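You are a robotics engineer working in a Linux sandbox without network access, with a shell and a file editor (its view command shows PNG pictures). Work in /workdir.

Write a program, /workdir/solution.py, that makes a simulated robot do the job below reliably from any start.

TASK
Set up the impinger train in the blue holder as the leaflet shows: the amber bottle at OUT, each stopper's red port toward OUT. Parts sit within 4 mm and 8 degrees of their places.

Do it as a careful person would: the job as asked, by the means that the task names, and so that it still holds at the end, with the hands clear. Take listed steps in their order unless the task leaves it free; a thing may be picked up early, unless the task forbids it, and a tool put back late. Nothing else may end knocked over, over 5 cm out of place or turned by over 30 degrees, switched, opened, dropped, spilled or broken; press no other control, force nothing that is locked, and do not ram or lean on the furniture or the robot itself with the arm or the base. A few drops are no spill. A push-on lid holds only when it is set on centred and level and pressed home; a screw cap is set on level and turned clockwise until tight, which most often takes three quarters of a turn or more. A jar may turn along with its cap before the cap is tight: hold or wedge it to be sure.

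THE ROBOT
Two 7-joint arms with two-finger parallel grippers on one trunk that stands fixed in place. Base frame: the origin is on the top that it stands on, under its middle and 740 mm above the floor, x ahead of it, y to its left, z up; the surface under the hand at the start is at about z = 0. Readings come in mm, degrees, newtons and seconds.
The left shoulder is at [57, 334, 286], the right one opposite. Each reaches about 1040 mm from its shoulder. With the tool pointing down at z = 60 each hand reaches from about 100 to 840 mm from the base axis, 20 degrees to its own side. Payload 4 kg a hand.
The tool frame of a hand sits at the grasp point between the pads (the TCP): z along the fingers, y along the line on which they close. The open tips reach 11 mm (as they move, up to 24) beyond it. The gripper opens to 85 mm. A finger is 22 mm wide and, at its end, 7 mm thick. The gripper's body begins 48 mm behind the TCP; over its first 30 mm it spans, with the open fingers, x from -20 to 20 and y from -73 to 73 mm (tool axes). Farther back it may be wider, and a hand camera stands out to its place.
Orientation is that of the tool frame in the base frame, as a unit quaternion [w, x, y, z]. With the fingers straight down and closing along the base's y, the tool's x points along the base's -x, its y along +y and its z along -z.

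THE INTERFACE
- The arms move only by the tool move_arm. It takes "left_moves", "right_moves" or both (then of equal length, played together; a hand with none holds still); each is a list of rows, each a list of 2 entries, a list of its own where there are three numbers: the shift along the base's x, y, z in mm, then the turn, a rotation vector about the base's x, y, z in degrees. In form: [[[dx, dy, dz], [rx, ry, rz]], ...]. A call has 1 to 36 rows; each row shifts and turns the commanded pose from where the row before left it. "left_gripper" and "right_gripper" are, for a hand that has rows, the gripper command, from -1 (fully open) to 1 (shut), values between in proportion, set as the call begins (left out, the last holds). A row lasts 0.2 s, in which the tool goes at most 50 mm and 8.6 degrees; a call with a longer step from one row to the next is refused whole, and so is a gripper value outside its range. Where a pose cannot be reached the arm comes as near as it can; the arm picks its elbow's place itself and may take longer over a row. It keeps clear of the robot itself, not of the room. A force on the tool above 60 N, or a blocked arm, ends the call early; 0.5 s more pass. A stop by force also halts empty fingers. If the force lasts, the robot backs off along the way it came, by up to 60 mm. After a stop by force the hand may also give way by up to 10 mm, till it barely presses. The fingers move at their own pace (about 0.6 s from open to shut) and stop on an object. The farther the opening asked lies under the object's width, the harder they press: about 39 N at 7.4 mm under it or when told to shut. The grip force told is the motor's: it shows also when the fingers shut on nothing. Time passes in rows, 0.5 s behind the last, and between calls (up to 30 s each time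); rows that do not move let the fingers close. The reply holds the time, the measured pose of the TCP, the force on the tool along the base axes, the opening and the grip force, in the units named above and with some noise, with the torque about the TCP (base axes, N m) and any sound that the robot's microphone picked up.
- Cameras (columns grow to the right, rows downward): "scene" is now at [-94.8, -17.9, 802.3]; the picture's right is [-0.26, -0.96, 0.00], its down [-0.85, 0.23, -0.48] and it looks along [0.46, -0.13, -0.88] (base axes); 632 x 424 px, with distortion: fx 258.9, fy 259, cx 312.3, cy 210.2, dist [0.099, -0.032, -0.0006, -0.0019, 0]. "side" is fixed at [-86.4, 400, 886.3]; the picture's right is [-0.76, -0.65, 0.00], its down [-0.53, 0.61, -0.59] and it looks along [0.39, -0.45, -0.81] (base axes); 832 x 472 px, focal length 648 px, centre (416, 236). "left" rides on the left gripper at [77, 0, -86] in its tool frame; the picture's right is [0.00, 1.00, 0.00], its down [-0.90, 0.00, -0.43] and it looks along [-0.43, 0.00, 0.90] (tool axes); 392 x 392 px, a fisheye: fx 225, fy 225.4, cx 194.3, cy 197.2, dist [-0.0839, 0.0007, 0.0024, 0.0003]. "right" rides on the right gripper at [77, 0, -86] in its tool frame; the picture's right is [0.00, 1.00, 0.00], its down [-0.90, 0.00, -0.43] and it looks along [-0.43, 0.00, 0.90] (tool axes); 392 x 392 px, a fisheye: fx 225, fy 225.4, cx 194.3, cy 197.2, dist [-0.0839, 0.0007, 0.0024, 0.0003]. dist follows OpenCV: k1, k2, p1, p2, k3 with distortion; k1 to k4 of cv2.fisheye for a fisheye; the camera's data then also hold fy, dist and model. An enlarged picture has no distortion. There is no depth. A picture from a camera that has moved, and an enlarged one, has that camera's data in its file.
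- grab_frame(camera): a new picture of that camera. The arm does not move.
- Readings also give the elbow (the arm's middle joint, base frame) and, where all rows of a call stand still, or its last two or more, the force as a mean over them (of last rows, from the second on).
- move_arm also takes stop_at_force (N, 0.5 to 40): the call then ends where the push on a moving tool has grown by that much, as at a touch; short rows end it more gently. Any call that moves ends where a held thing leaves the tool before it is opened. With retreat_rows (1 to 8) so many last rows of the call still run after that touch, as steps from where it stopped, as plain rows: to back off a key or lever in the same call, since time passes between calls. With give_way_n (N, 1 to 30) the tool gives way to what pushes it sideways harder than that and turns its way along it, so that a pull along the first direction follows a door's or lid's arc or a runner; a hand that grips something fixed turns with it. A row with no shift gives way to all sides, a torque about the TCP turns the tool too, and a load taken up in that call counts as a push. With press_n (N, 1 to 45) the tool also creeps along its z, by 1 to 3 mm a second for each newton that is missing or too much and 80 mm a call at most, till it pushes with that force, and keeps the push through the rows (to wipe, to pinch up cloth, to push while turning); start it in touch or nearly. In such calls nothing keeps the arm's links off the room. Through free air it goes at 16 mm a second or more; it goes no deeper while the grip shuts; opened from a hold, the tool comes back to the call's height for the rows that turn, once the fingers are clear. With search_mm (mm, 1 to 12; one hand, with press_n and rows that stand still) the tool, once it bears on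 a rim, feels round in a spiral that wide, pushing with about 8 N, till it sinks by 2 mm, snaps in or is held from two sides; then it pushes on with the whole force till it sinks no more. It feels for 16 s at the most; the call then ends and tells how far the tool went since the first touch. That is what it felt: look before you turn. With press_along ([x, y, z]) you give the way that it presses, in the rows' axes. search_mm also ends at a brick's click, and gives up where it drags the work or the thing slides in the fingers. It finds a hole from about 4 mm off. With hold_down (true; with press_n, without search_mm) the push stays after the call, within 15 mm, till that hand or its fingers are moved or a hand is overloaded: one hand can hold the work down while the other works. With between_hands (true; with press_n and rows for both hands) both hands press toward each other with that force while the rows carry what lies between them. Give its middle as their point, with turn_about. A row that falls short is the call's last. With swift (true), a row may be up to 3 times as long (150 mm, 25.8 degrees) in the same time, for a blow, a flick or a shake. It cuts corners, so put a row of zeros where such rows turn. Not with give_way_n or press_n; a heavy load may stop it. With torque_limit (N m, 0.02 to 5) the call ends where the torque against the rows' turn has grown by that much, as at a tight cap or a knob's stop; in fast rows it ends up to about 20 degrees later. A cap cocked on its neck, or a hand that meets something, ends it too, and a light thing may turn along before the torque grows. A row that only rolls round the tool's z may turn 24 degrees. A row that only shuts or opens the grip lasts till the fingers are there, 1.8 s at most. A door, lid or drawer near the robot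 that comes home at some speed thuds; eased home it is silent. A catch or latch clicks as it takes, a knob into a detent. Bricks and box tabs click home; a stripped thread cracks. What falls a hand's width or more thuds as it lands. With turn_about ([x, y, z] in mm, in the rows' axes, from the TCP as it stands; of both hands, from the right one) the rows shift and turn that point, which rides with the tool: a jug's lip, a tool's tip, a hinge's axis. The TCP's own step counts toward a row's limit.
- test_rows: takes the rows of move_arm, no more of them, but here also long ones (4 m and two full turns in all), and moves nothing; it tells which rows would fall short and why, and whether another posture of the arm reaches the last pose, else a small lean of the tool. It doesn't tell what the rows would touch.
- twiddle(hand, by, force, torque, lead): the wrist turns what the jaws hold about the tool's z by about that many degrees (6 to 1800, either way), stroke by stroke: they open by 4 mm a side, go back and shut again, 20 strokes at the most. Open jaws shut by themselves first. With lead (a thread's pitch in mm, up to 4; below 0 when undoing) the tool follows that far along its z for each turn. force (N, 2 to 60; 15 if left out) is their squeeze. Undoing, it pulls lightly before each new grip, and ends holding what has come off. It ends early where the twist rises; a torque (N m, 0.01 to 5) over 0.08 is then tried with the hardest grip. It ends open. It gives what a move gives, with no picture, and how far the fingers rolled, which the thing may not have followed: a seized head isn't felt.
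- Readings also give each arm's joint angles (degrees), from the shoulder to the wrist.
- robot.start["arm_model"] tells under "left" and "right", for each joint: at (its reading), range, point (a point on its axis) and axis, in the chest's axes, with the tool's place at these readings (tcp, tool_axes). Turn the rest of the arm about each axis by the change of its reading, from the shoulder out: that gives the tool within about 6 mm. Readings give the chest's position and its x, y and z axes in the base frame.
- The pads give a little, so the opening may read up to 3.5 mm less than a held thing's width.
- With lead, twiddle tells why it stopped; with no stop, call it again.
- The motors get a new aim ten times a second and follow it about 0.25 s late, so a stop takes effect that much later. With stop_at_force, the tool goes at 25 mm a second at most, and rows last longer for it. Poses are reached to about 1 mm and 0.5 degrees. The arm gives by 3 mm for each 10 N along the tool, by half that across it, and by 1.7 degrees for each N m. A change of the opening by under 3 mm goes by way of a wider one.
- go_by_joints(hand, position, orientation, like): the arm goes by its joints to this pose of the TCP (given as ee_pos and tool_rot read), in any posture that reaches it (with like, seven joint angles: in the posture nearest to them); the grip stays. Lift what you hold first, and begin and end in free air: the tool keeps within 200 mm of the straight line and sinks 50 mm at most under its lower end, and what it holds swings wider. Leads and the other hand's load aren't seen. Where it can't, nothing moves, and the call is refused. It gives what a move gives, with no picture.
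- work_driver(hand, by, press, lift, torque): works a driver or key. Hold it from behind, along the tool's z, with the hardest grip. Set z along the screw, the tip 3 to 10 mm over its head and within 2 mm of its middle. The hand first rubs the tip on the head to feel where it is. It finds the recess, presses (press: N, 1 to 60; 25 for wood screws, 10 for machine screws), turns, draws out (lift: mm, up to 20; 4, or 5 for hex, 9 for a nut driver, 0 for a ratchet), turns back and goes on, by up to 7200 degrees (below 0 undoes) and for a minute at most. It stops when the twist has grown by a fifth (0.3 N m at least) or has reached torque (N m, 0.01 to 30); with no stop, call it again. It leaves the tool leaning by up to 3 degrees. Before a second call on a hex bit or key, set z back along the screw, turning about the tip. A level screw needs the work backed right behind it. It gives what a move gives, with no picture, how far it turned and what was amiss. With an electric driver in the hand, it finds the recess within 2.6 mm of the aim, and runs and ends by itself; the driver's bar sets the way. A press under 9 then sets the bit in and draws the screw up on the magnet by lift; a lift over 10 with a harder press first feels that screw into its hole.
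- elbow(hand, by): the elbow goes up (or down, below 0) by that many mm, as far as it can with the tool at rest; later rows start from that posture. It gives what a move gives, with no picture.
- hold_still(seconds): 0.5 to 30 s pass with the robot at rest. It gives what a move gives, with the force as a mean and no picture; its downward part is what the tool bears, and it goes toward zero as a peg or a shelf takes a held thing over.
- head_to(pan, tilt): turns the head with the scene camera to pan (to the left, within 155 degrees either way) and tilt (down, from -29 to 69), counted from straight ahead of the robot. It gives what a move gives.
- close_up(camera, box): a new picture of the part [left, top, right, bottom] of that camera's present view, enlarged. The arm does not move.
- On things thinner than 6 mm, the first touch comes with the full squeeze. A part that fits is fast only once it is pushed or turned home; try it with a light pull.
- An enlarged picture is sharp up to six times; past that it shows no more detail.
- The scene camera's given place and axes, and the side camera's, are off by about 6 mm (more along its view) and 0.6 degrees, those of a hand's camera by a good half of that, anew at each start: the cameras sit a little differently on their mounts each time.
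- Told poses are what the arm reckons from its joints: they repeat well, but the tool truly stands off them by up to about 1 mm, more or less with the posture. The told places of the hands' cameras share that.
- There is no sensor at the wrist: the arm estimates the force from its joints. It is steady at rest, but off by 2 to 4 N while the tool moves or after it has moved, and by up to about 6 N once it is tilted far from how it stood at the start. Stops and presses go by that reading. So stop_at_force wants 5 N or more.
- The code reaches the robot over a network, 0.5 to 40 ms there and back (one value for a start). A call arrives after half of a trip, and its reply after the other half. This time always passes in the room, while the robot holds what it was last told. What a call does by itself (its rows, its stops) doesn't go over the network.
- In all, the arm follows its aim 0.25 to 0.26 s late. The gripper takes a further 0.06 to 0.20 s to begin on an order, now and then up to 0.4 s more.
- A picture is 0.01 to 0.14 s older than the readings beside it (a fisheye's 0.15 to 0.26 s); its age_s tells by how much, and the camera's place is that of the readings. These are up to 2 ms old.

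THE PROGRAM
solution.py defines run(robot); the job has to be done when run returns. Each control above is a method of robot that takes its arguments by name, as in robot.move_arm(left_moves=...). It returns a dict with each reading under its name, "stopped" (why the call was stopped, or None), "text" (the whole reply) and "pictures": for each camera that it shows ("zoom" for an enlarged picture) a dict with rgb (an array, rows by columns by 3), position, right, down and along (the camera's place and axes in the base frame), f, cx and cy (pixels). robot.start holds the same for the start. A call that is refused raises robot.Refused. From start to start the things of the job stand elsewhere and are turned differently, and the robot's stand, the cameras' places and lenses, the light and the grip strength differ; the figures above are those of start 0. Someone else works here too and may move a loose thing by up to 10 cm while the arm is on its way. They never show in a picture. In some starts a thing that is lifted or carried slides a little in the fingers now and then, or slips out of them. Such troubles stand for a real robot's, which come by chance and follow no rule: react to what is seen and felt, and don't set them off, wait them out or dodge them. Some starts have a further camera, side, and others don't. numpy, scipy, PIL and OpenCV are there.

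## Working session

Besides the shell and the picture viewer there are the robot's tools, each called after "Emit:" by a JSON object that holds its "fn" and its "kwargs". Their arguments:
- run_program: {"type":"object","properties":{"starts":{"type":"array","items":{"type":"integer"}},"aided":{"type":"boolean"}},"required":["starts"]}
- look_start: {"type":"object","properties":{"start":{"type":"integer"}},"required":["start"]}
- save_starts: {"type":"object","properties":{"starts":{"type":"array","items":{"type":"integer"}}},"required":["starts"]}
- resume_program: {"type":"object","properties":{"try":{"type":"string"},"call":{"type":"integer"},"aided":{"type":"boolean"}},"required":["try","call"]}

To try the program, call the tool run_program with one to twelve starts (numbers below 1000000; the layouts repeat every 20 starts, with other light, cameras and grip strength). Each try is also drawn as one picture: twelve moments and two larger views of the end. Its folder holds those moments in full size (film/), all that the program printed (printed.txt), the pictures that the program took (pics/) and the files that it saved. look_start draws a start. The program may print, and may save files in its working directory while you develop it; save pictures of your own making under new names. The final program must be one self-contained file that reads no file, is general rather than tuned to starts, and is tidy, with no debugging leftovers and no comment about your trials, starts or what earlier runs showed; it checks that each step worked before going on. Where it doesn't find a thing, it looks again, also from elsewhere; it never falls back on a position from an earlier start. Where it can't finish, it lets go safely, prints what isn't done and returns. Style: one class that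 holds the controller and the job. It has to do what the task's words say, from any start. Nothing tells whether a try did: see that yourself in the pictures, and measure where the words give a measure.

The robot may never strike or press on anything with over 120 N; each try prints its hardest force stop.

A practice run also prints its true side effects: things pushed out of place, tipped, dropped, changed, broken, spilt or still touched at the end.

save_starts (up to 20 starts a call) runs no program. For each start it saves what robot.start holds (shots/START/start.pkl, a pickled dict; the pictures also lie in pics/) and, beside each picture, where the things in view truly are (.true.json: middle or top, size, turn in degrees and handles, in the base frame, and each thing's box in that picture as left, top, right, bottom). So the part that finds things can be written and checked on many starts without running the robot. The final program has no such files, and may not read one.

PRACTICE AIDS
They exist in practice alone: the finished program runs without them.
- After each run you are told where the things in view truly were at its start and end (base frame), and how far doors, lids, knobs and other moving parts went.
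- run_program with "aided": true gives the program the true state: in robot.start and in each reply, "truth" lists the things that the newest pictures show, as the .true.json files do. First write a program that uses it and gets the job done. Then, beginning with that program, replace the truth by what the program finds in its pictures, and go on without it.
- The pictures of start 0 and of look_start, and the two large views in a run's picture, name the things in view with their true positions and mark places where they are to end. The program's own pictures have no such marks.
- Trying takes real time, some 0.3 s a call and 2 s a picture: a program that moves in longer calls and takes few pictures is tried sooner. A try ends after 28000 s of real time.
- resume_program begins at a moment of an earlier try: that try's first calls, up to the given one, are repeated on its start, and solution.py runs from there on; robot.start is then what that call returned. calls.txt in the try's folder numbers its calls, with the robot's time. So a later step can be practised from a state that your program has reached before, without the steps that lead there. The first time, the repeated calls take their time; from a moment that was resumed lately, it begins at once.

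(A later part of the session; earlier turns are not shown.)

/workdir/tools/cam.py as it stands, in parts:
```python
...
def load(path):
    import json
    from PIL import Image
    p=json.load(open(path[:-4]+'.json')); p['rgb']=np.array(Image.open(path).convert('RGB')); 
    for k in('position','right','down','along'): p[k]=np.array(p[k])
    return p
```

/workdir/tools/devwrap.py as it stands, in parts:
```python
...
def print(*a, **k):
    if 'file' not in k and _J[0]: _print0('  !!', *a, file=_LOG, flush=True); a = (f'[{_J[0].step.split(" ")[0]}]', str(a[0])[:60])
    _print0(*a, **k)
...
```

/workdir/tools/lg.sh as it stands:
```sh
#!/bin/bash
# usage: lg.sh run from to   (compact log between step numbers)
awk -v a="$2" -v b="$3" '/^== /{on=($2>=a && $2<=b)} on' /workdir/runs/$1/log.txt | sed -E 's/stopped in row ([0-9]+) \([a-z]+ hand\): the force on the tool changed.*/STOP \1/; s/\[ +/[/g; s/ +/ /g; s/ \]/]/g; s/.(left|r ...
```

```bash
cd /workdir && tools/lg.sh 008_start5 13 13 | cut -c1-210 | sed -n 1,140p
```

```text
== 13 fill glass bend try 1 real 1561 cpu 118
337 t808 r 19 [-18.1 -469.9 210.1] -> [299.5 -620 419.7] F [-0.4 -0.4 0.9] w 19.6 0.1 
338 t814 l 31 [-121.4 -914.1 -169] {g-0.41} -> [177.8 -294.6 250.6] F [0.9 -0.1 0.4] w 60.8 0.0 
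 note #339 glass(157,-350):66 glass_L(245,-286):61
 take glass bend [157.2 -349.5 0] left cost 115 lean 10/10 w 12
340 t818 l 21 [-11.6 -56.6 -163.9] {g0.39} -> [177.4 -297.8 244.8] F [-0.8 0.9 -0.1] w 25.6 0.0 left hand out of reach, approached as far as the arm can: row 3 (row 3: the arm would meet the other arm; short by
341 t819 l 5 [0 0 95.2] -> [177.1 -298.2 337.8] F [-0.1 0.5 -0.5] w 25.6 0.0 left hand out of reach, approached as far as the arm can: row 4 (row 4: joint 4, 6 at its end (1 is at the shoulder); short by 3.0 mm
342 t824 l go_b 0 -> [124.8 -84.7 400] F [0.4 -1 0.3] w 25.6 0.0 
343 t826 l 17 [41.6 -266.6 -313.3] {g0.39} -> [152.2 -285.5 220.4] F [-0.4 1.1 0.3] w 25.6 0.0 left hand out of reach, approached as far as the arm can: row 8 (row 8: the arm would meet the other arm; short by 
 !! the arm fell short
344 t828 l 3 [0 0 0] {g0.21} -> [152.5 -285.5 219.3] F [-0.5 0.9 0.3] w 33.5 0.0 
345 t829 l 6 [0 0 49.9] -> [152.3 -285.6 269.4] F [-0.6 -0.1 0] w 33.5 0.1 
== 13 fill glass bend try 2 real 1601 cpu 120
346 t831 l 16 [26.7 -8 -19.2] {g-0.41} -> [155.5 -285.3 268.1] F [0.6 1.1 0.2] w 60.8 0.2 left hand out of reach, approached as far as the arm can: row 3 (row 3: the arm would meet the other arm; short by 2.0 m
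347 t832 l 5 [0 0 71.9] -> [155.3 -286 339.9] F [-0.6 -0.7 0] w 60.8 0.1 
348 t837 l go_b 0 -> [138.3 -82.8 399.9] F [-1.1 -1.3 0] w 60.8 0.0 
349 t840 l 9 [40.7 -210.8 -149.3] {g-0.41} -> [178.9 -293.3 250.7] F [0.3 -0.3 0.4] w 60.8 0.0 
 note #350 glass(158,-350):69 glass_L(246,-286):61 clear_L(260,-347):33
 take glass bend [157.9 -350.1 0] left cost 141 lean 10/10 w 12
351 t860 l 21 [-11.9 -58.4 -164] {g0.39} -> [178.2 -297.7 243.3] F [-0.6 0.6 0.6] w 25.6 0.1 left hand out of reach, approached as far as the arm can: row 3 (row 3: the arm would meet the other arm; short by 8.
352 t862 l 6 [0 0 96.7] -> [178.4 -298.2 334.7] F [-0.1 1.2 -0.9] w 25.6 0.1 left hand out of reach, approached as far as the arm can: row 5 (row 5: joint 4, 6 at its end (1 is at the shoulder); short by 6.0 mm
353 t867 l go_b 0 -> [124.9 -85.3 400.3] F [0.4 -1.9 -0.8] w 25.6 0.2 
354 t869 l 17 [42.1 -266.6 -313.6] {g0.39} -> [153.2 -285.8 219.8] F [1 -0.8 0.6] w 25.6 0.0 left hand out of reach, approached as far as the arm can: row 8 (row 8: the arm would meet the other arm; short by 6.
 !! the arm fell short
355 t871 l 3 [0 0 0] {g0.21} -> [153 -285.3 219.9] F [-0.1 -0.4 0.5] w 33.5 0.2 
356 t872 l 6 [0 0 50.2] -> [153.1 -285 269.4] F [0.7 0.5 -0.7] w 33.5 0.0 
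== 13 fill glass bend try 3 real 1672 cpu 140
357 t879 l 31 [146.9 905.5 150.2] -> [299.9 620.6 420.7] F [1.3 -0.2 -0.1] w 33.5 0.1 
358 t883 r 14 [-59.8 357.5 -180.3] {g-0.41} -> [240.5 -263 239.6] F [-0.6 0.8 0] w 59.6 0.1 
 note #359 inlet(238,-152):76 clear_L(330,-218):71 clear_L(331,-273):68 glass_L(247,-288):65 clear_L(264,-148):36 clear_L(265,-343):33
 take glass bend [247.3 -288 3.4] None cost inf None
 !! the fingers cannot get at the glass bend
360 t911 r 3 [0 0 0] {g-0.59} -> [240.4 -263.1 239.5] F [-0.3 0.3 -0.1] w 67.7 0.0 
361 t912 r 5 [0 0 30.5] -> [240.1 -263 269.9] F [0 0.5 -1.4] w 67.7 0.1 
== 13 fill glass bend try 4 real 1738 cpu 167
362 t915 r 8 [-101 -83.7 -19.4] {g-0.41} -> [139.2 -346.1 251] F [-0.3 -0.2 -1] w 59.6 0.1 
 note #363 glass_L(246,-289):65 glass(157,-351):64 clear_L(-12,-379):41 clear_L(264,-350):33 clear_L(-11,-530):32
 take glass bend [157.4 -351.1 0] left cost 155 lean 24/24 w 12
364 t948 r 12 [160.8 -273.7 169.3] -> [299.8 -620.1 419.6] F [0.1 0.6 -0.5] w 59.6 0.0 
365 t955 l 36 [-138.2 -950.2 -315.3] {g0.39} -> [161.2 -330 105.5] F [-0.6 1.7 0.5] w 25.6 0.0 
366 t956 l 3 [0 0 -22.4] {g0.39} -> [160.9 -329.8 82.3] F [-0.3 1.1 1] w 25.6 0.0 
 fit #367 grip glass bend s 0.65 d [0.3 1.3 0] r [0 0 0.9] c [157.8 -349.7 20] err [-0.2 1.3 0] yaw 168.6/-11.0 tilt 0.0/0
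368 t958 l 12 [-2.7 -14.5 -36.4] {saf9} -> [160.5 -335.4 65.3] F [0.3 1.4 1.9] w 25.6 0.0 left hand out of reach, approached as far as the arm can: row 7 (row 7: the arm would meet the robot's body; short by 4.
 fit #369 grip glass bend s 0.62 d [-0.2 0 0] r [0 0 0.1] c [157.5 -349.8 20] err [-0.5 1.2 0] yaw 168.7/-11.0 tilt 0.0/0
370 t960 l 7 [-1.9 -9 -19] {saf9} -> [160.6 -335.4 65.6] F [0.4 1.5 1.5] w 25.6 0.1 left hand out of reach, approached as far as the arm can: row 2 (row 2: the arm would meet the robot's body; short by 4.0 mm a
371 t961 l 4 [0 0 0] {g0.93} -> [160.6 -335.4 65.5] F [0.4 1.4 1.5] w 3.6 0.1 
 !! the fingers did not get the glass bend
372 t963 l 3 [0 0 0] {g0.73} -> [160.6 -335.4 65.5] F [0.1 1.5 1.6] w 11.6 0.1 
373 t964 l 12 [0 0 130] -> [160.7 -335.4 130.3] F [-1.5 0 -0.1] w 11.6 0.1 left hand out of reach, approached as far as the arm can: row 6 (row 6: the arm would meet the other arm; short by 7.0 mm and 0.0 degre
== 13 fill glass bend try 5 real 1824 cpu 198
374 t966 l 36 [139.3 955.4 289.7] -> [160.8 -335.4 129.8] F [-1.2 0.1 0] w 11.6 0.0 left hand out of reach, approached as far as the arm can: row 1 (row 1: the arm would meet the other arm; short by 8.0 mm and 
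375 t966 l 8 [0 0 210.2] -> [160.8 -335.4 129.9] F [-1.3 0.2 -0.1] w 11.6 0.0 left hand out of reach, approached as far as the arm can: row 1 (row 1: the arm would meet the other arm; short by 16.0 mm and 0.0 d
376 t974 l go_b 0 -> [327.2 653.5 399.8] F [2.5 0.1 1.4] w 11.6 0.1 heard: thud, thud
377 t976 l 4 [-27.2 -33.5 20.2] -> [300.8 619.5 419.8] F [-0.2 1.9 -0.5] w 11.6 0.0 
378 t979 r 14 [-61.1 356.3 -180.3] {g-0.41} -> [238.5 -263.9 239.7] F [0.5 -0.2 -0.9] w 59.6 0.1 
 note #379 clear_L(329,-140):83 clear_L(329,-220):79 inlet(237,-154):77 glass_L(246,-290):65 clear_L(265,-346):35 clear_L(263,-150):35 clear_L(330,-356):34
 take glass bend [246.1 -289.5 3.4] None cost inf None
 !! the fingers cannot get at the glass bend
380 t1007 r 3 [0 0 0] {g-0.59} -> [238.7 -264 239.8] F [0.3 -0.9 -0.8] w 67.7 0.1 
381 t1008 r 5 [0 0 30.4] -> [238.8 -264.1 270.2] F [-0.9 1.3 -1.4] w 67.7 0.1 
== 13 fill glass bend try 6 real 1900 cpu 225
382 t1011 r 8 [-99.8 -82.1 -19.5] {g-0.41} -> [138.9 -345.6 250.4] F [-0.2 1 0.3] w 59.6 0.0 
 note #383 glass_L(246,-289):65 glass(157,-351):62 clear_L(-12,-465):38 clear_L(263,-336):34
 take glass bend [157.5 -351.4 0] left cost 135 lean 10/10 w 12
384 t1040 r 12 [161.1 -274.1 169.5] -> [300.1 -620.2 419.8] F [-0.7 0.6 -0.8] w 59.6 0.0 
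385 t1048 l 36 [-134.3 -972.9 -306.9] {g0.39} -> [166.2 -352.5 112.3] F [-0.7 0.8 0.2] w 26.4 0.1 
386 t1049 l 3 [0 0 -26.1] {g0.39} -> [166 -352.2 86.8] F [-0.2 1 0.9] w 26.4 0.1 
 fit #387 grip glass bend s 0.58 d [-0.1 1.7 0] r [0 0 0.4] c [157.4 -349.7 20] err [-0.6 1.3 0] yaw 168.7/-11.0 tilt 0.0/0
388 t1052 l 13 [-6.6 2.7 -39.3] {saf9} -> [159.5 -349.3 47] F [0.5 0.3 1.1] w 26.4 0.0 
 fit #389 grip glass bend s 0.67 d [-0.1 -0.3 0] r [0 0 0] c [157.3 -349.9 20] err [-0.7 1.1 0] yaw 168.8/-11.0 tilt 0.0/0
390 t1054 l 4 [0 0 0] {g0.93} -> [159.5 -349.4 47.3] F [0.6 0.2 1.2] w 12.0 32.4 
391 t1056 l 6 [0 0 40] -> [159.7 -349.6 87] F [-0.4 1.5 -1.2] w 12.0 32.6 
392 t1057 l 18 [157 180.4 149.1] -> [159.6 -349.7 166.8] F [-0.2 0.4 0.2] w 12.0 32.2 left hand out of reach, approached as far as the arm can: row 4 (row 4: the arm would meet the other arm; short by 9.0 mm an
393 t1058 l 7 [0 0 173.2] -> [159.8 -349.7 166.3] F [0 0.8 0.2] w 12.0 32.2 left hand out of reach, approached as far as the arm can: row 1 (row 1: the arm would meet the other arm; short by 16.0 mm and 0.0 deg
394 t1063 l go_b 0 -> [251.9 -44.1 400] F [-0.8 -1.2 -0.4] w 12.0 32.0 
395 t1065 l 8 [64.7 -125.1 -163.7] -> [316.5 -168.9 235.9] F [-0.3 1.7 1.2] w 12.0 32.2 
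 fit #396 check_grip glass bend s 0.64 d [1.2 0.4 -1] r [3.1 -0.7 1] c [315.5 -165.4 207.7] err [-0.5 2.6 -1.3] yaw 89.5/-92.0 tilt 3.2/3
 !! the glass bend slid in the fingers
397 t1067 l 5 [0 0 33.8] -> [316.5 -168.7 270.7] F [0.3 0.5 -1.6] w 12.0 32.2 
== 13 fill glass bend try 7 real 1987 cpu 252
398 t1068 l 3 [-0.1 -1.3 -32.9] -> [316.4 -170.3 238.1] F [-0.3 0.7 0.4] w 12.0 32.2 
 fit #399 check_grip glass bend s 0.62 d [0.4 0.3 -0.4] r [0.3 0.1 -0.1] c [316.7 -167.1 209.4] err [-0.3 2.9 -1.6] yaw 88.7/-93.0 tilt 0.5/1
 fit #399 check_grip* glass bend s 0.62 d [0.3 0.3 -0.3] r [0.2 0 -0.1] c [316.7 -167.1 209.4] err [-0.3 2.9 -1.6] yaw 88.7/-93.0 tilt 0.4/1
 fit #399 aim fitted s 0.25 d [-2.8 0.5 0] r [0 0 -2.2] c [317 -177.6 114] err [1 -59.6 0] yaw -97.3/-95.0 tilt 0.0/0
 fit #399 aim fitted s 0.75 d [-2.1 0.6 0] r [0 0 -1.6] c [315.3 -239.9 114] err [-0.7 1.1 0] yaw -91.1/-91.0 tilt 0.0/0
 !! the socket for the glass bend does not show
400 t1072 l 5 [0 0 32.5] -> [316.6 -170 269.5] F [0.4 -0.4 -2.5] w 12.0 32.4 
== 13 fill glass bend try 8 real 1998 cpu 254
401 t1073 l 3 [0 0.6 -32.2] -> [316.3 -169.5 237.6] F [0.2 -0.3 0.3] w 12.0 32.0 
 fit #402 check_grip glass bend s 0.62 d [-0.5 -0.1 0.4] r [0 -0.4 0.2] c [316.7 -166.4 209.4] err [-0.3 2.6 -0.6] yaw 89.3/-92.0 tilt 0.4/1
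 fit #402 check_grip* glass bend s 0.62 d [-0.7 -0.1 0.7] r [0 -0.7 0.2] c [316.7 -166.5 209.6] err [-0.3 2.5 -0.4] yaw 89.4/-92.0 tilt 0.7/1
 fit #402 aim fitted s 0.30 d [-0.3 -5.3 0] r [0 0 3.3] c [310.1 -179.5 114] err [-5.9 -61.5 0] yaw -91.8/-95.0 tilt 0.0/0
 fit #402 aim fitted s 0.75 d [0.2 0.3 0] r [0 0 0] c [315.5 -240.1 114] err [-0.5 0.9 0] yaw -91.1/-91.0 tilt 0.0/0
 !! the socket for the glass bend does not show
403 t1077 l 5 [0 0 32.3] -> [316.5 -169.4 269.6] F [-0.1 0.8 -1.3] w 12.0 32.6 
 set down [157.3 -349.9 0] up [0 0 1]
404 t1080 l 20 [-156.4 -181.3 -191.6] -> [190.1 -323.4 200.9] F [0 -0.4 0.1] w 12.0 32.9 left hand out of reach, approached as far as the arm can: row 10 (row 10: joint 4 at its end (1 is at the shoulder); shor
405 t1084 l 7 [0 0 139.1] -> [190.4 -320.9 212.5] F [0 0.2 0.3] w 12.0 32.1 left hand out of reach, approached as far as the arm can: row 2 (row 2: joint 4 at its end (1 is at the shoulder); short by 26.0 mm an
406 t1088 l go_b 0 -> [121.2 -85.3 399.9] F [-0.4 -0.1 0.4] w 12.0 32.3 
407 t1090 l 18 [38.9 -265.5 -321.6] -> [143.5 -259.4 262.6] F [0 0.7 -0.9] w 12.0 32.3 left hand out of reach, approached as far as the arm can: row 7 (row 7: the arm would meet the other arm; short by 29.0 mm 
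 !! the arm fell short
408 t1091 l 3 [0 0 7.4] -> [143.8 -259.1 270] F [0.3 0.6 -1.3] w 12.0 32.3 
 set down [157.3 -349.9 0] up [0 0 1]
409 t1092 l 8 [16.5 -91.5 -191.7] -> [143.4 -262.1 265] F [0 1.5 0.8] w 12.0 32.2 left hand out of reach, approached as far as the arm can: row 1 (row 1: the arm would meet the other arm; short by 10.0 mm and 0
410 t1093 l 5 [0 0 75] -> [143.7 -261.6 340.6] F [0.1 -0.7 -0.1] w 12.0 31.9 
411 t1096 l go_b 0 -> [121 -85.6 400.3] F [-0.1 0.6 -1] w 12.0 32.6 
412 t1098 l 18 [39.1 -265.2 -322] -> [143.9 -259 262.7] F [-0.1 1.5 -1.8] w 12.0 32.6 left hand out of reach, approached as far as the arm can: row 7 (row 7: the arm would meet the other arm; short by 29.0 mm a
 !! the arm fell short
413 t1099 l 3 [0 0 7.3] -> [143.8 -259 270.2] F [0.9 0.7 -2.8] w 12.0 32.6 
 set down [157.3 -349.9 0] up [0 0 1]
414 t1100 l 8 [16.2 -91.8 -191.8] -> [143.7 -261.9 265] F [0.3 0.7 -0.1] w 12.0 32.7 left hand out of reach, approached as far as the arm can: row 1 (row 1: the arm would meet the other arm; short by 10.0 mm an
415 t1102 l 5 [0 0 75] -> [144.1 -261.3 339.1] F [-0.1 -0.1 -1.3] w 12.0 33.0 
416 t1104 l go_b 0 -> [121.6 -85.8 400.2] F [0.2 -1.1 -0.5] w 12.0 32.1 
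417 t1106 l 18 [38.5 -265 -321.9] -> [143.2 -258.1 263.1] F [0.7 0.8 -1.5] w 12.0 32.1 left hand out of reach, approached as far as the arm can: row 7 (row 7: the arm would meet the other arm; short by 30.0 mm 
 !! the arm fell short
418 t1107 l 3 [0 0 6.9] -> [143.2 -258 270.1] F [0.5 -0.1 -1.9] w 12.0 32.2 
419 t1114 l 30 [156.8 878.1 150] -> [299.1 620.3 419.8] F [0.7 0.2 -0.3] w 12.0 32.0 
 !! not done: glass bend, glass bend, inlet filter, hose barb
END real 2059 cpu 257
```

```bash
cd /workdir && cat tools/t12.py; python3 - <<'E'
import pickle,numpy as np
s=pickle.load(open('shots/0/start.pkl','rb'))
for h in ('left','right'):
    m=s['arm_model'][h]
    print(h, m if not isinstance(m,dict) else {k:v for k,v in m.items()})
E
grep -n "test_rows" -r tools src_v1 runs/*/calls.txt | head
```

```text
exec(open('tools/dev.py').read())
NM={'clear':CLEAR,'amber':AMBER,'stopper':STOPPER,'dip':TUBE,'bend':BEND,'filter':FILTER,'barb':BARB}
def mock(s):
    st=pickle.load(open(f'shots/{s}/start.pkl','rb')); j=ImpingerJob(SimpleNamespace(start=st,Refused=KeyError)); tr=truth0(s)
    tub=[t['centre'] for t in tr if t['name']=='dip tube']
    H=np.r_[np.mean(tub,0)[:2]-[30,370],0]
    j.holder=SimpleNamespace(kind=HOLDER,pose=shift(*H)@turn(-90*Z)); j.slots=train(j.holder)
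    j.fixtures=[j.holder,SimpleNamespace(kind=LEAFLET,pose=j.holder.pose@shift(0,200)),SimpleNamespace(kind=PLATE,pose=j.holder.pose@shift(230,30)),SimpleNamespace(kind=RACK,pose=shift(*H+[30,370,0]))]
    for t in tr:
        k=next((v for n,v in NM.items() if n in t['name']),None)
        if k:
            pose=shift(*t['centre'][:2],6*(k is TUBE))@turn(t['yaw']*Z)
            if t['tilt']>45: pose=shift(*t['centre'][:2])@turn(t['yaw']*Z)@k.rests[1][0]@shift(z=-20)
            j.loose.append(SimpleNamespace(kind=k,pose=pose,score=.8,misses=0))
    j.hand='right'
    return j
if __name__=='__main__':
  for s in map(int,sys.argv[1:]):
    j=mock(s); out=[]; t0=time.time()
    for slot in j.slots:
        P=[p for p in j.loose if p.kind is slot.kind]
        if not P: 
            out.append('?'); slot.part=SimpleNamespace(kind=slot.kind,pose=j.target(slot)); continue
        part,w=min([(p,j.plan(p,slot)) for p in P],key=lambda a:a[1].cost)
        if w.hand:
            j.hand=w.hand; c,sp=j.way_in(w.hand,slot,w.grasp,w.width,j.obstacles([part])); T=j.target(slot)@(sp)@w.grasp
            out.append(f"{slot.kind.name.split()[-1][:3]}:{w.hand[0]}{w.cost:.0f}/{angle_between((part.pose@w.grasp)[:3,2],-Z):.0f}@{bearing(T[:3,0]):.0f}{'' if np.isfinite(c) else ' SETDOWN'}")
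            if not np.isfinite(c):
                j.loose=without(j.loose,part); j.held=SimpleNamespace(kind=part.kind,pose=inverse(w.grasp),point=w.point,width=w.width,origin=part.pose); t1=time.time()
                p=j.free_spot(slot); j.held=None; w=j.plan(SimpleNamespace(kind=part.kind,pose=p,misses=0),slot); out.append(f"[{p[:3,3].round()} up {p[:3,2].round(1)} {w.hand} {w.cost:.0f} {time.time()-t1:.0f}s]")
        else: out.append(slot.kind.name+' NONE')
        j.loose=without(j.loose,part); slot.part=SimpleNamespace(kind=slot.kind,pose=j.target(slot))
    print(s,f'{time.time()-t0:.0f}s',' '.join(out))
left {'at': [-40.5, 34.42, -96.99, 91.17, 34.19, 92.93, 123.97], 'range': [[-175.0, 175.0], [-126.0, 126.0], [-175.0, 175.0], [2.0, 145.0], [-175.0, 175.0], [-117.0, 117.0], [-175.0, 175.0]], 'point': [[60.0, 330.0, -128.3], [56.5, 334.1, 0.0], [142.8, 416.2, 173.6], [228.8, 490.6, 350.7], [340.9, 315.4, 365.1], [400.0, 227.7, 370.6], [400.0, 227.5, 203.1]], 'axis': [[0.0, 0.0, -1.0], [-0.6495, 0.7604, 0.0], [0.4298, 0.3672, 0.8249], [0.7016, 0.4393, -0.5611], [0.5595, -0.8272, 0.0519], [0.8283, 0.5602, 0.0001], [0.0005, -0.0005, -1.0]], 'slides': [False, False, False, False, False, False, False], 'tcp': [400.0, 227.4, 61.1], 'tool_axes': [[-1.0, -0.0017, -0.0005], [-0.0017, 1.0, -0.0006], [0.0005, -0.0005, -1.0]]}
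right {'at': [2.23, 20.86, -36.39, 84.49, 12.43, 78.74, 140.8], 'range': [[-175.0, 175.0], [-126.0, 126.0], [-175.0, 175.0], [2.0, 145.0], [-175.0, 175.0], [-117.0, 117.0], [-175.0, 175.0]], 'point': [[60.0, -330.0, -128.3], [60.2, -335.4, 0.0], [135.3, -338.8, 196.6], [206.5, -330.9, 394.6], [361.0, -196.6, 355.1], [441.3, -130.7, 334.4], [441.1, -130.6, 166.9]], 'axis': [[0.0, 0.0, 1.0], [-0.0389, 0.9992, 0.0], [-0.3559, -0.0139, -0.9344], [-0.5853, 0.7828, 0.2113], [-0.7594, -0.6205, 0.1957], [-0.6327, 0.7744, 0.0001], [0.0005, 0.0002, 1.0]], 'slides': [False, False, False, False, False, False, False], 'tcp': [441.1, -130.6, 24.9], 'tool_axes': [[-1.0, -0.0009, 0.0005], [-0.0009, 1.0, -0.0002], [-0.0005, -0.0002, -1.0]]}
runs/004_start0/calls.txt:27:27 26.5 s test_rows
runs/004_start0/calls.txt:28:28 26.5 s test_rows
```

```bash
cd /workdir && tools/lg.sh 008_start3 16 16 | cut -c1-200 | head -30; tools/lg.sh 008_start19 15 15 | cut -c1-200 | head -30; grep -h "^FIX" runs/008_start{3,5,19}/log.txt
```

```text
== 16 fill hose barb try 1 real 1555 cpu 118
331 t758 r 17 [194.6 -306.8 37.4] {g-0.41} -> [508.4 -614.5 239.8] F [-0.4 1.2 2.2] w 60.1 0.1 
 note #332 hose_L(469,-624):62 clear_L(552,-493):40 clear_L(551,-592):37 clear_L(622,-705):33 clear_L(506,-524):32
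 take hose barb [469.3 -623.5 7] None cost inf None
 !! the fingers cannot get at the hose barb
333 t786 r 3 [0 0 0] {g-0.6} -> [508.4 -614.1 239.8] F [0 1.4 1.4] w 68.0 0.1 
334 t787 r 5 [0 0 30.2] -> [508 -614.7 270] F [-1.4 -0.9 1.1] w 68.0 0.1 
== 16 fill hose barb try 2 real 1616 cpu 145
335 t792 r 20 [-34.9 7.2 -30.2] {g-0.41} -> [473.4 -607.2 240.2] F [-0.4 -0.1 1.9] w 60.1 0.2 
 note #336 hose_L(468,-623):58 clear_L(418,-672):35 clear_L(539,-697):33 clear_L(345,-653):31 clear_L(512,-510):31
 take hose barb [468.2 -623.4 7] None cost inf None
 !! the fingers cannot get at the hose barb
337 t814 r 3 [0 0 0] {g-0.6} -> [473.5 -607.2 240.2] F [-0.1 0 2.2] w 68.0 0.1 
338 t815 r 5 [0 0 30] -> [473 -607.4 270.8] F [0.9 -0.4 1] w 68.0 0.1 
== 16 fill hose barb try 3 real 1665 cpu 166
339 t816 r 3 [-0.9 0.2 -30.4] {g-0.41} -> [472.4 -606.9 239.9] F [-0.3 -0.3 1.4] w 60.1 0.0 
 note #340 hose_L(468,-623):58 clear_L(418,-586):37 clear_L(540,-612):35 clear_L(331,-654):32 clear_L(512,-510):32 clear_L(431,-617):31
 take hose barb [468 -623.5 7] None cost inf None
 !! the fingers cannot get at the hose barb
341 t838 r 3 [0 0 0] {g-0.6} -> [472.5 -606.9 240.1] F [-0.5 0 1.3] w 68.0 0.1 
342 t840 r 5 [0 0 30.1] -> [472.7 -606.8 270] F [-0.9 -1 1.1] w 68.0 0.0 
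== 16 fill hose barb try 4 real 1718 cpu 187
343 t841 r 3 [-0.3 -0.2 -30.2] {g-0.41} -> [472.5 -607 240.1] F [-0.1 0.2 0.7] w 60.1 0.0 
 note #344 hose_L(468,-623):57 clear_L(418,-672):36 clear_L(539,-697):35 clear_L(331,-653):32 clear_L(512,-510):32
 take hose barb [468.2 -623.3 7] None cost inf None
 !! the fingers cannot get at the hose barb
345 t864 r 3 [0 0 0] {g-0.6} -> [472.5 -607 240.2] F [-0.5 -0.2 1.3] w 68.0 0.0 
346 t865 r 5 [0 0 30] -> [472.4 -607.1 270.1] F [1.1 0.7 1.7] w 68.0 0.0 
== 16 fill hose barb try 5 real 1769 cpu 208
347 t867 r 3 [0 0.1 -30.2] {g-0.41} -> [472.4 -607.2 239.2] F [0.1 -0.5 2.1] w 60.1 0.1 
== 15 fill inlet filter try 1 real 1788 cpu 236
352 t906 r 20 [-17.7 -548.1 210.1] -> [299.5 -619.6 420.6] F [1.3 -0.4 0.2] w 19.6 0.1 
353 t908 l 10 [43.5 -210.8 -178.5] {g-0.41} -> [343.5 409.1 241] F [0.6 2.2 1.4] w 59.9 0.0 
 note #354 clear_L(356,333):38 clear_L(356,330):33 clear_L(317,414):31 clear_L(377,414):31 clear_L(355,414):30
355 t932 l 16 [-108.6 -34.4 0.2] {g-0.41} -> [235.4 375.4 241.5] F [-0.1 1.9 0.2] w 59.9 0.0 
 note #356 clear_L(387,306):32
357 t957 l 13 [266.8 317.2 70.5] {g-1.0} -> [502.3 692.4 311.5] F [-1.2 1.9 0.1] w 84.8 0.0 
 note #358 clear(458,704):46 clear_L(551,697):43 clear(460,632):43 clear_L(565,694):42 clear_L(643,705):41 stopp_L(586,735):39 clear_L(564,751):39 clear_L(643,569):38 clear_L(664,653):37 clear_L(643,7
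359 t989 l 8 [-219.6 13.7 0.2] {g-1.0} -> [281.9 705.7 311.4] F [-0.8 -0.5 0.4] w 84.8 0.0 
 note #360 clear(346,696):65 amber(347,623):56 clear(419,696):54 clear(272,696):51 clear_L(253,865):48 clear(417,623):48 clear_L(351,773):47 clear_L(332,838):41 clear_L(273,852):36 amber(275,624):33 c
361 t1023 l 14 [-196.3 -20.9 0.2] {g-1.0} -> [86.3 685.1 311.6] F [1 1.2 0.2] w 84.8 0.0 
 note #362 clear(222,708):42 clear_L(-68,708):38 clear_L(-68,808):37 clear(224,560):35 clear_L(-68,616):34 clear_L(-29,761):32 clear_L(-29,760):31 clear_L(-30,810):31 clear_L(-29,724):31
363 t1055 l 8 [-2.1 -219.8 0.1] {g-1.0} -> [83.9 464.9 311.8] F [-0.7 2 0.7] w 84.8 0.0 
 note #364 clear_L(-68,560):45 clear(223,519):45 clear_L(-68,418):33 clear_L(-29,441):33 clear_L(-29,341):32 clear_L(-29,626):32
365 t1087 l 9 [201.7 9 0.1] {g-1.0} -> [286.3 474.1 311.9] F [-1.5 1.5 0] w 84.8 0.1 
 note #366 amber(344,590):51 clear(271,515):50 clear_L(332,387):40 clear_L(355,387):38 clear(424,515):30
367 t1119 l 8 [212.7 4.4 0] {g-1.0} -> [498.7 478.3 311.4] F [0.8 1.3 0.7] w 84.8 0.1 
 note #368 clear(460,585):44 clear_L(544,592):34 clear_L(399,289):33
369 t1151 l 8 [-0.9 -210.7 0.2] {g-1.0} -> [497.8 267.1 311.6] F [0.8 1.4 -0.6] w 84.8 0.1 
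 note #370 
371 t1183 l 8 [-214.5 2.6 0.1] {g-1.0} -> [283.3 270.1 311.1] F [0.2 1.2 1.2] w 84.8 0.1 
 note #372 clear_L(341,355):44 clear_L(351,355):41 clear_L(261,104):38 clear_L(272,323):36 clear_L(339,436):34
373 t1216 l 12 [-196.4 14 45.3] {g-1.0} -> [87.1 284.3 356.3] F [-0.5 1.2 -0.6] w 84.8 0.0 
 note #374 clear_L(-67,235):39 clear_L(357,366):37 clear_L(-67,183):37 clear_L(-55,308):36 clear_L(-68,376):36 clear_L(-67,226):35 clear_L(-29,172):33 clear_L(-29,260):33 clear_L(-29,300):32 clear_L(4
375 t1242 l 15 [20.5 -240.8 -44.8] {g-1.0} -> [107 42.7 311.6] F [-1.3 2.1 0.7] w 84.8 0.1 
 note #376 clear_L(-32,121):43
377 t1259 l 20 [182.2 17 0.1] {g-1.0} -> [289.3 60.5 311.9] F [0.1 0.9 1.6] w 84.8 0.2 
 note #378 clear_L(327,-15):82 clear_L(327,-75):78 clear_L(327,73):72 clear_L(299,134):49 clear_L(245,-112):37 inlet_L(345,301):35 clear_L(431,106):30
379 t1278 l 10 [168.6 -23.8 0] {g-1.0} -> [458.3 36.4 312] F [-1.3 1.8 -0.1] w 84.8 0.1 
 note #380 hose(469,-164):47 clear_L(530,69):47 clear_L(545,171):42 clear_L(530,-43):37 clear_L(597,54):35
FIX [([313.1, -410.4, 0.0], -89.6), ([535.2, -490.3, 0.0], -91.6), ([344.2, -638.1, 0.0], -89.4), ([343.1, -41.4, 0.0], -179.2)]
FIX [([313.7, -210.1, -0.0], -89.6), ([492.5, -184.3, -0.0], -89.3), ([343.8, -433.4, -0.0], -90.2), ([344.7, 160.2, 0.0], 180.0)]
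FIX [([315.4, -10.2, -0.0], -89.8), ([519.4, -33.4, 0.0], -89.4), ([345.7, -237.0, 0.0], -90.0), ([343.6, 361.3, 0.0], -0.1)]
FIX [([314.7, -10.0, 0.0], -90.0), ([519.4, -33.4, 0.0], -89.4), ([345.7, -237.0, 0.0], -90.0), ([343.6, 361.3, 0.0], -0.1)]
FIX [([314.7, -10.0, 0.0], -90.0), ([519.4, -33.4, 0.0], -89.4), ([345.7, -237.0, 0.0], -90.0), ([343.6, 361.3, 0.0], -0.1)]
FIX [([314.7, -10.0, 0.0], -90.0), ([519.4, -33.4, 0.0], -89.4), ([345.7, -237.0, 0.0], -90.0), ([343.6, 361.3, 0.0], -0.1)]
```

```bash
cd /workdir && grep -n "^MAP" runs/008_start19/log.txt | cut -c1-600; grep -n "inlet" runs/008_start19/log.txt | cut -c1-160 | head -20; ls shots/19/pics shots/3/pics; python3 tools/fv.py 008_start3 332 336 008_start5 359 379
```

```text
41:MAP glass(483,-390):66 glass(380,-331):61 hose_L(347,-87):46 stopp(199,-256):70 stopp(160,-321):69 hose(470,-167):58 glass(363,-111):57 inlet_L(391,-180):52 clear(109,-401):32 stopp(434,-56):69 clear(118,-3):66 clear(421,-40):33 clear(314,20):32 stopp(453,246):82 amber(282,179):82 clear(407,150):77 dip(323,361):75 dip(283,361):74 inlet_L(279,391):30 clear(124,176):65 clear(45,302):33 clear(234,512):46 dip(404,361):79 dip(364,361):78 clear(278,503):45 clear(467,573):37 inlet_L(326,386):37
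414:MAP hose_L(347,-87):46 clear(314,20):32 inlet_L(279,391):30 clear(45,302):33 clear(467,573):37 clear(309,88):35 inlet_L(344,362):31 clear(271,481):38 hose(470,-168):66 clear_L(-44,-595):46 clear_L(-43,-554):38 clear_L(-3,-595):36 clear_L(-30,-475):35 clear_L(-67,-534):33 clear_L(37,-574):32 clear_L(133,-591):35 clear_L(345,-551):34 clear_L(211,-552):32 clear_L(332,-588):32 clear_L(254,-671):32 clear_L(217,-673):31 clear_L(159,-551):31 clear_L(78,-555):31 glass(380,-331):65 clear_L(604,-571):51 clear_L(525,-589):44 clear_L(604,-608):37 clear_L(484,-588):37 hose_L(353,-314):36 clear_L(642,-5
472:MAP clear(45,302):33 clear_L(-44,-595):46 clear_L(-43,-554):38 clear_L(-3,-595):36 clear_L(-30,-475):35 clear_L(-67,-534):33 clear_L(37,-574):32 clear_L(133,-591):35 clear_L(345,-551):34 clear_L(211,-552):32 clear_L(332,-588):32 clear_L(254,-671):32 clear_L(217,-673):31 clear_L(159,-551):31 clear_L(78,-555):31 clear_L(604,-571):51 clear_L(525,-589):44 clear_L(604,-608):37 clear_L(484,-588):37 clear_L(642,-553):35 clear_L(476,-588):35 clear_L(289,-586):34 clear_L(455,-552):33 clear_L(462,-552):33 clear_L(402,-551):32 clear_L(531,-589):32 clear_L(424,-552):32 clear(458,704):46 clear_L(551,69
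571:MAP clear(45,302):33 clear_L(604,-608):37 clear_L(551,697):32 clear_L(643,705):41 clear_L(357,366):37 clear_L(-67,226):31 clear_L(597,54):35 clear_L(-35,-470):41 clear_L(46,-551):38 clear_L(108,-588):38 clear_L(-71,-566):36 clear_L(-72,-423):36 clear_L(-78,-586):34 clear_L(-10,-569):33 clear_L(267,-551):36 clear_L(126,-589):31 clear_L(453,-586):37 clear_L(268,-585):36 clear_L(311,-585):35 clear_L(229,-585):34 clear_L(420,-586):34 clear_L(410,-549):34 clear_L(510,-550):33 clear_L(474,-550):32 clear_L(240,-549):31 clear_L(650,-549):48 clear_L(738,-586):41 clear_L(723,-669):37 clear_L(718,-57
15:   note #32 inlet_L(393,-183):44
17:   note #34 stopp(433,-56):64 glass(363,-110):55 hose(469,-167):50 hose_L(347,-87):46 inlet_L(392,-180):46
19:   note #36 stopp(199,-256):70 stopp(160,-321):69 hose(470,-167):58 glass(363,-111):57 inlet_L(391,-180):52
32:   note #49 stopp(453,246):82 amber(282,179):82 dip(363,361):78 clear(407,150):77 dip(323,361):75 dip(283,361):74 inlet_L(279,391):30
40:   note #57 clear(467,573):37 inlet_L(326,386):37
41:MAP glass(483,-390):66 glass(380,-331):61 hose_L(347,-87):46 stopp(199,-256):70 stopp(160,-321):69 hose(470,-167):58 glass(363,-111):57 inlet_L(391,-180):52 
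214:   note #191 stopp(434,-53):77 inlet_L(392,-176):64 hose(470,-164):63 glass(364,-107):62
236:   note #208 dip(404,362):93 dip(364,362):83 dip(324,362):67 dip(283,362):59 inlet_L(345,417):38 clear(289,482):35
256:   note #224 dip(404,362):81 dip(324,362):72 dip(283,362):66 inlet_L(346,363):43 clear(297,481):33
277:   note #240 dip(324,361):82 dip(284,361):67 clear(280,481):37 inlet_L(344,362):31
409:   note #331 clear_L(-44,-595):46 clear_L(156,-591):39 clear_L(-43,-554):38 clear_L(121,-591):37 inlet_L(91,-590):37 clear_L(-3,-595):36 clear_L(156,-554):3
414:MAP hose_L(347,-87):46 clear(314,20):32 inlet_L(279,391):30 clear(45,302):33 clear(467,573):37 clear(309,88):35 inlet_L(344,362):31 clear(271,481):38 hose(4
439:== 15 fill inlet filter try 1 real 1788 cpu 236
466:   note #378 clear_L(327,-15):82 clear_L(327,-75):78 clear_L(327,73):72 clear_L(299,134):49 clear_L(245,-112):37 inlet_L(345,301):35 clear_L(431,106):30
471:   note #383 clear_L(335,-136):60 inlet_L(392,-179):51 hose(469,-168):48 clear_L(527,-135):41 clear_L(536,-34):40 clear_L(433,-252):36 clear_L(540,-277):35 
472:MAP clear(45,302):33 clear_L(-44,-595):46 clear_L(-43,-554):38 clear_L(-3,-595):36 clear_L(-30,-475):35 clear_L(-67,-534):33 clear_L(37,-574):32 clear_L(133
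475:   note #385 inlet_L(391,-180):54 clear_L(530,-160):43 clear_L(340,-252):42 clear_L(340,-217):41 clear_L(333,-74):39 clear_L(433,-181):37 hose(469,-168):35 
476:  take inlet filter [ 391.5 -179.8   11.4] None cost inf None
477:  !! the fingers cannot get at the inlet filter
480:== 15 fill inlet filter try 2 real 2537 cpu 665
shots/19/pics:
000_left.json
000_left.png
000_left.true.json
000_right.json
000_right.png
000_right.true.json
000_scene.json
000_scene.png
000_scene.true.json
000_side.json
000_side.png
000_side.true.json

shots/3/pics:
000_left.json
000_left.png
000_left.true.json
000_right.json
000_right.png
000_right.true.json
000_scene.json
000_scene.png
000_scene.true.json
000_side.json
000_side.png
000_side.true.json
```

View /workdir/tmp/a.png

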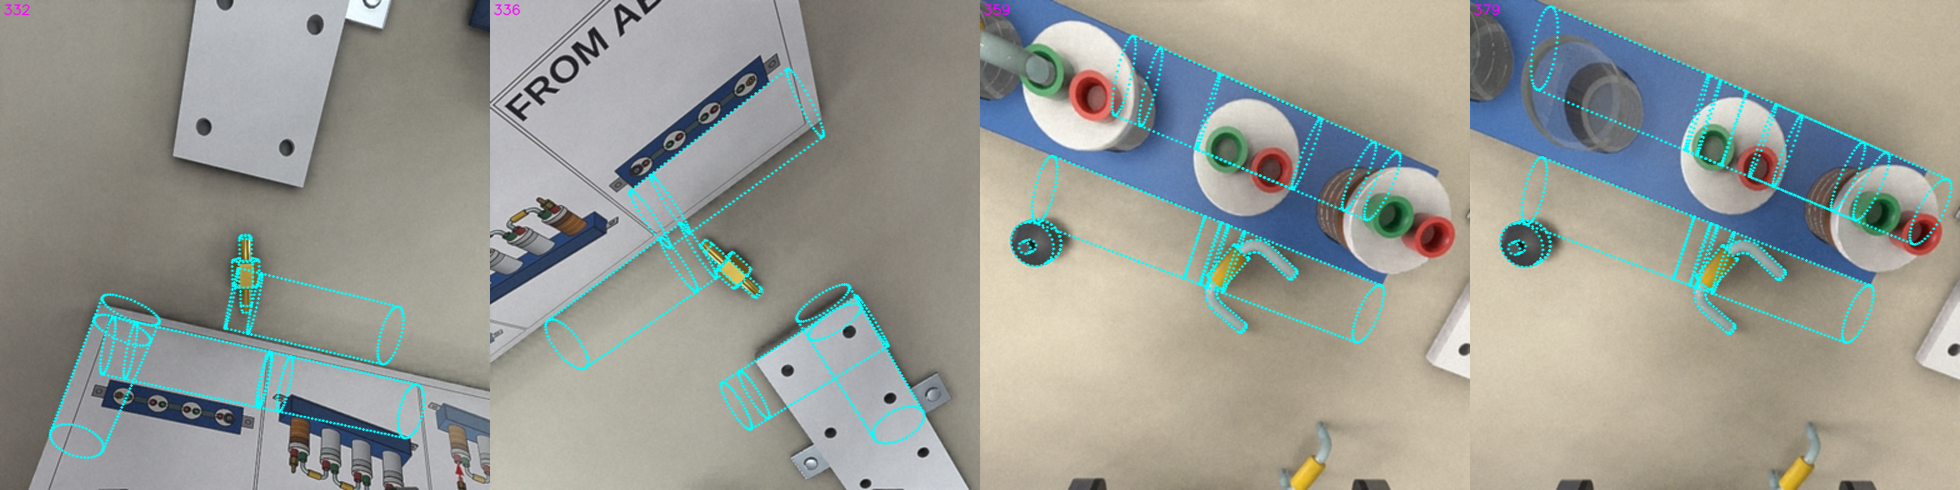

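```bash
cd /workdir && tools/lg.sh 008_start6 0 40 | tail -22 | cut -c1-260; grep -l "out of reach" runs/008_*/log.txt; grep -h "out of reach" runs/008_start{0,2,3,7,19,20}/log.txt | cut -c1-330 | head; grep -A3 "test_rows" runs/004_start0/printed.txt | head -20
```

```text
356 t875 l 7 [0 0 146.7] -> [170 -326.4 194.5] F [0 0.3 0.3] w 12.0 33.6 left hand out of reach, approached as far as the arm can: row 1 (row 1: the arm would meet the other arm; short by 12.0 mm and 0.0 degrees)
357 t878 l go_b 0 -> [123.5 -84.7 400.3] F [-0.6 0.3 -0.2] w 12.0 33.5 
358 t880 l 18 [37.8 -250.1 -322.7] -> [150 -290.4 227.1] F [0.4 1.1 -0.7] w 12.0 33.8 left hand out of reach, approached as far as the arm can: row 8 (row 8: the arm would meet the other arm; short by 14.0 mm and 1.0 degrees)
 !! the arm fell short
359 t881 l 6 [0 0 42.9] -> [149.4 -289.9 270] F [-0.9 0.6 0.5] w 12.0 33.7 
 set down [158.2 -336 0] up [0 0 1]
360 t882 l 8 [11.5 -44.6 -192.4] -> [150.3 -294.1 250.9] F [0.2 0.3 0] w 12.0 34.3 left hand out of reach, approached as far as the arm can: row 2 (row 2: the arm would meet the other arm; short by 24.0 mm and 0.0 degrees)
361 t883 l 5 [0 0 89.1] -> [150 -294 285.5] F [0.5 0 -0.5] w 12.0 33.9 left hand out of reach, approached as far as the arm can: row 2 (row 2: the arm would meet the other arm; short by 10.0 mm and 0.0 degrees)
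362 t886 l go_b 0 -> [123.1 -85.1 400.3] F [-0.8 -0.6 -0.4] w 12.0 34.2 
363 t888 l 18 [38.2 -249.7 -322.7] -> [150.1 -290 227] F [-0.4 0.5 -0.1] w 12.0 33.7 left hand out of reach, approached as far as the arm can: row 8 (row 8: the arm would meet the other arm; short by 14.0 mm and 1.0 degrees)
 !! the arm fell short
364 t890 l 6 [0 0 43] -> [149.6 -289.6 269.9] F [-0.6 -0.5 -1] w 12.0 33.9 
 set down [158.2 -336 0] up [0 0 1]
365 t891 l 8 [11.4 -44.9 -192.4] -> [150.8 -294.2 249.5] F [0 1.7 0.2] w 12.0 33.6 left hand out of reach, approached as far as the arm can: row 2 (row 2: the arm would meet the other arm; short by 23.0 mm and 0.0 degrees)
366 t892 l 5 [0 0 90.5] -> [150.2 -294.4 285.9] F [-1.1 -0.2 0] w 12.0 33.7 left hand out of reach, approached as far as the arm can: row 2 (row 2: the arm would meet the other arm; short by 9.0 mm and 0.0 degrees)
367 t894 l go_b 0 -> [123.3 -85.5 400.2] F [-1.1 0.2 0.9] w 12.0 33.8 
368 t896 l 18 [38 -249.3 -322.6] -> [149.1 -291 225.5] F [0.2 0.2 -0.2] w 12.0 33.8 left hand out of reach, approached as far as the arm can: row 8 (row 8: the arm would meet the other arm; short by 12.0 mm and 1.0 degrees)
 !! the arm fell short
369 t898 l 6 [0 0 44.5] -> [149.5 -289.9 270.6] F [0.5 -0.5 1.3] w 12.0 33.7 
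370 t905 l 31 [150.8 910.7 149.8] -> [299.3 620.8 420.4] F [-0.5 0.5 0.9] w 12.0 34.1 
 !! not done: glass bend, inlet filter, hose barb
END real 1849 cpu 120
runs/008_start19/log.txt
runs/008_start5/log.txt
runs/008_start6/log.txt
154 t344 l move 20 [ 81.  336.3 111. ]  -> [ 198.4 -253.9  161. ] F [ 0.3  2.2 -0.9] w 37.5 33.0  left hand out of reach, approached as far as the arm can: row 4 (row 4: the arm would meet the other arm; short by 5.0 mm and 0.0 degrees)
155 t345 l move 8 [  0.   0. 179.]  -> [ 199.  -253.7  162.1] F [ 0.3  2.7 -1. ] w 37.5 33.2  left hand out of reach, approached as far as the arm can: row 1 (row 1: the arm would meet the other arm; short by 12.0 mm and 0.0 degrees)
177 t395 l move 29 [171.8 340.6 130.9]  -> [ 160.3 -317.   173.6] F [-0.2  1.9 -0.8] w 38.1 33.3  left hand out of reach, approached as far as the arm can: row 5 (row 5: the arm would meet the other arm; short by 12.0 mm and 0.0 degrees)
178 t396 l move 7 [  0.    0.  166.4]  -> [ 160.3 -317.   173.6] F [ 0.   2.  -0.3] w 38.1 33.1  left hand out of reach, approached as far as the arm can: row 1 (row 1: the arm would meet the other arm; short by 15.0 mm and 0.0 degrees)
442 t1743 l move 17 [-62.6 197.5   0.1] {'left_gripper': -1.0} -> [ -9.7 401.2 311.9] F [0.4 1.1 1. ] w 84.8 0.0  left hand out of reach, approached as far as the arm can: row 15 (row 15: the arm would meet the robot's body; short by 22.0 mm and 6.0 degrees)
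{'move_arm': (49, np.float64(1.5)), 'close_up': (24, np.float64(0.97)), 'grab_frame': (1, np.float64(0.72)), 'test_rows': (2, np.float64(0.42))}
```

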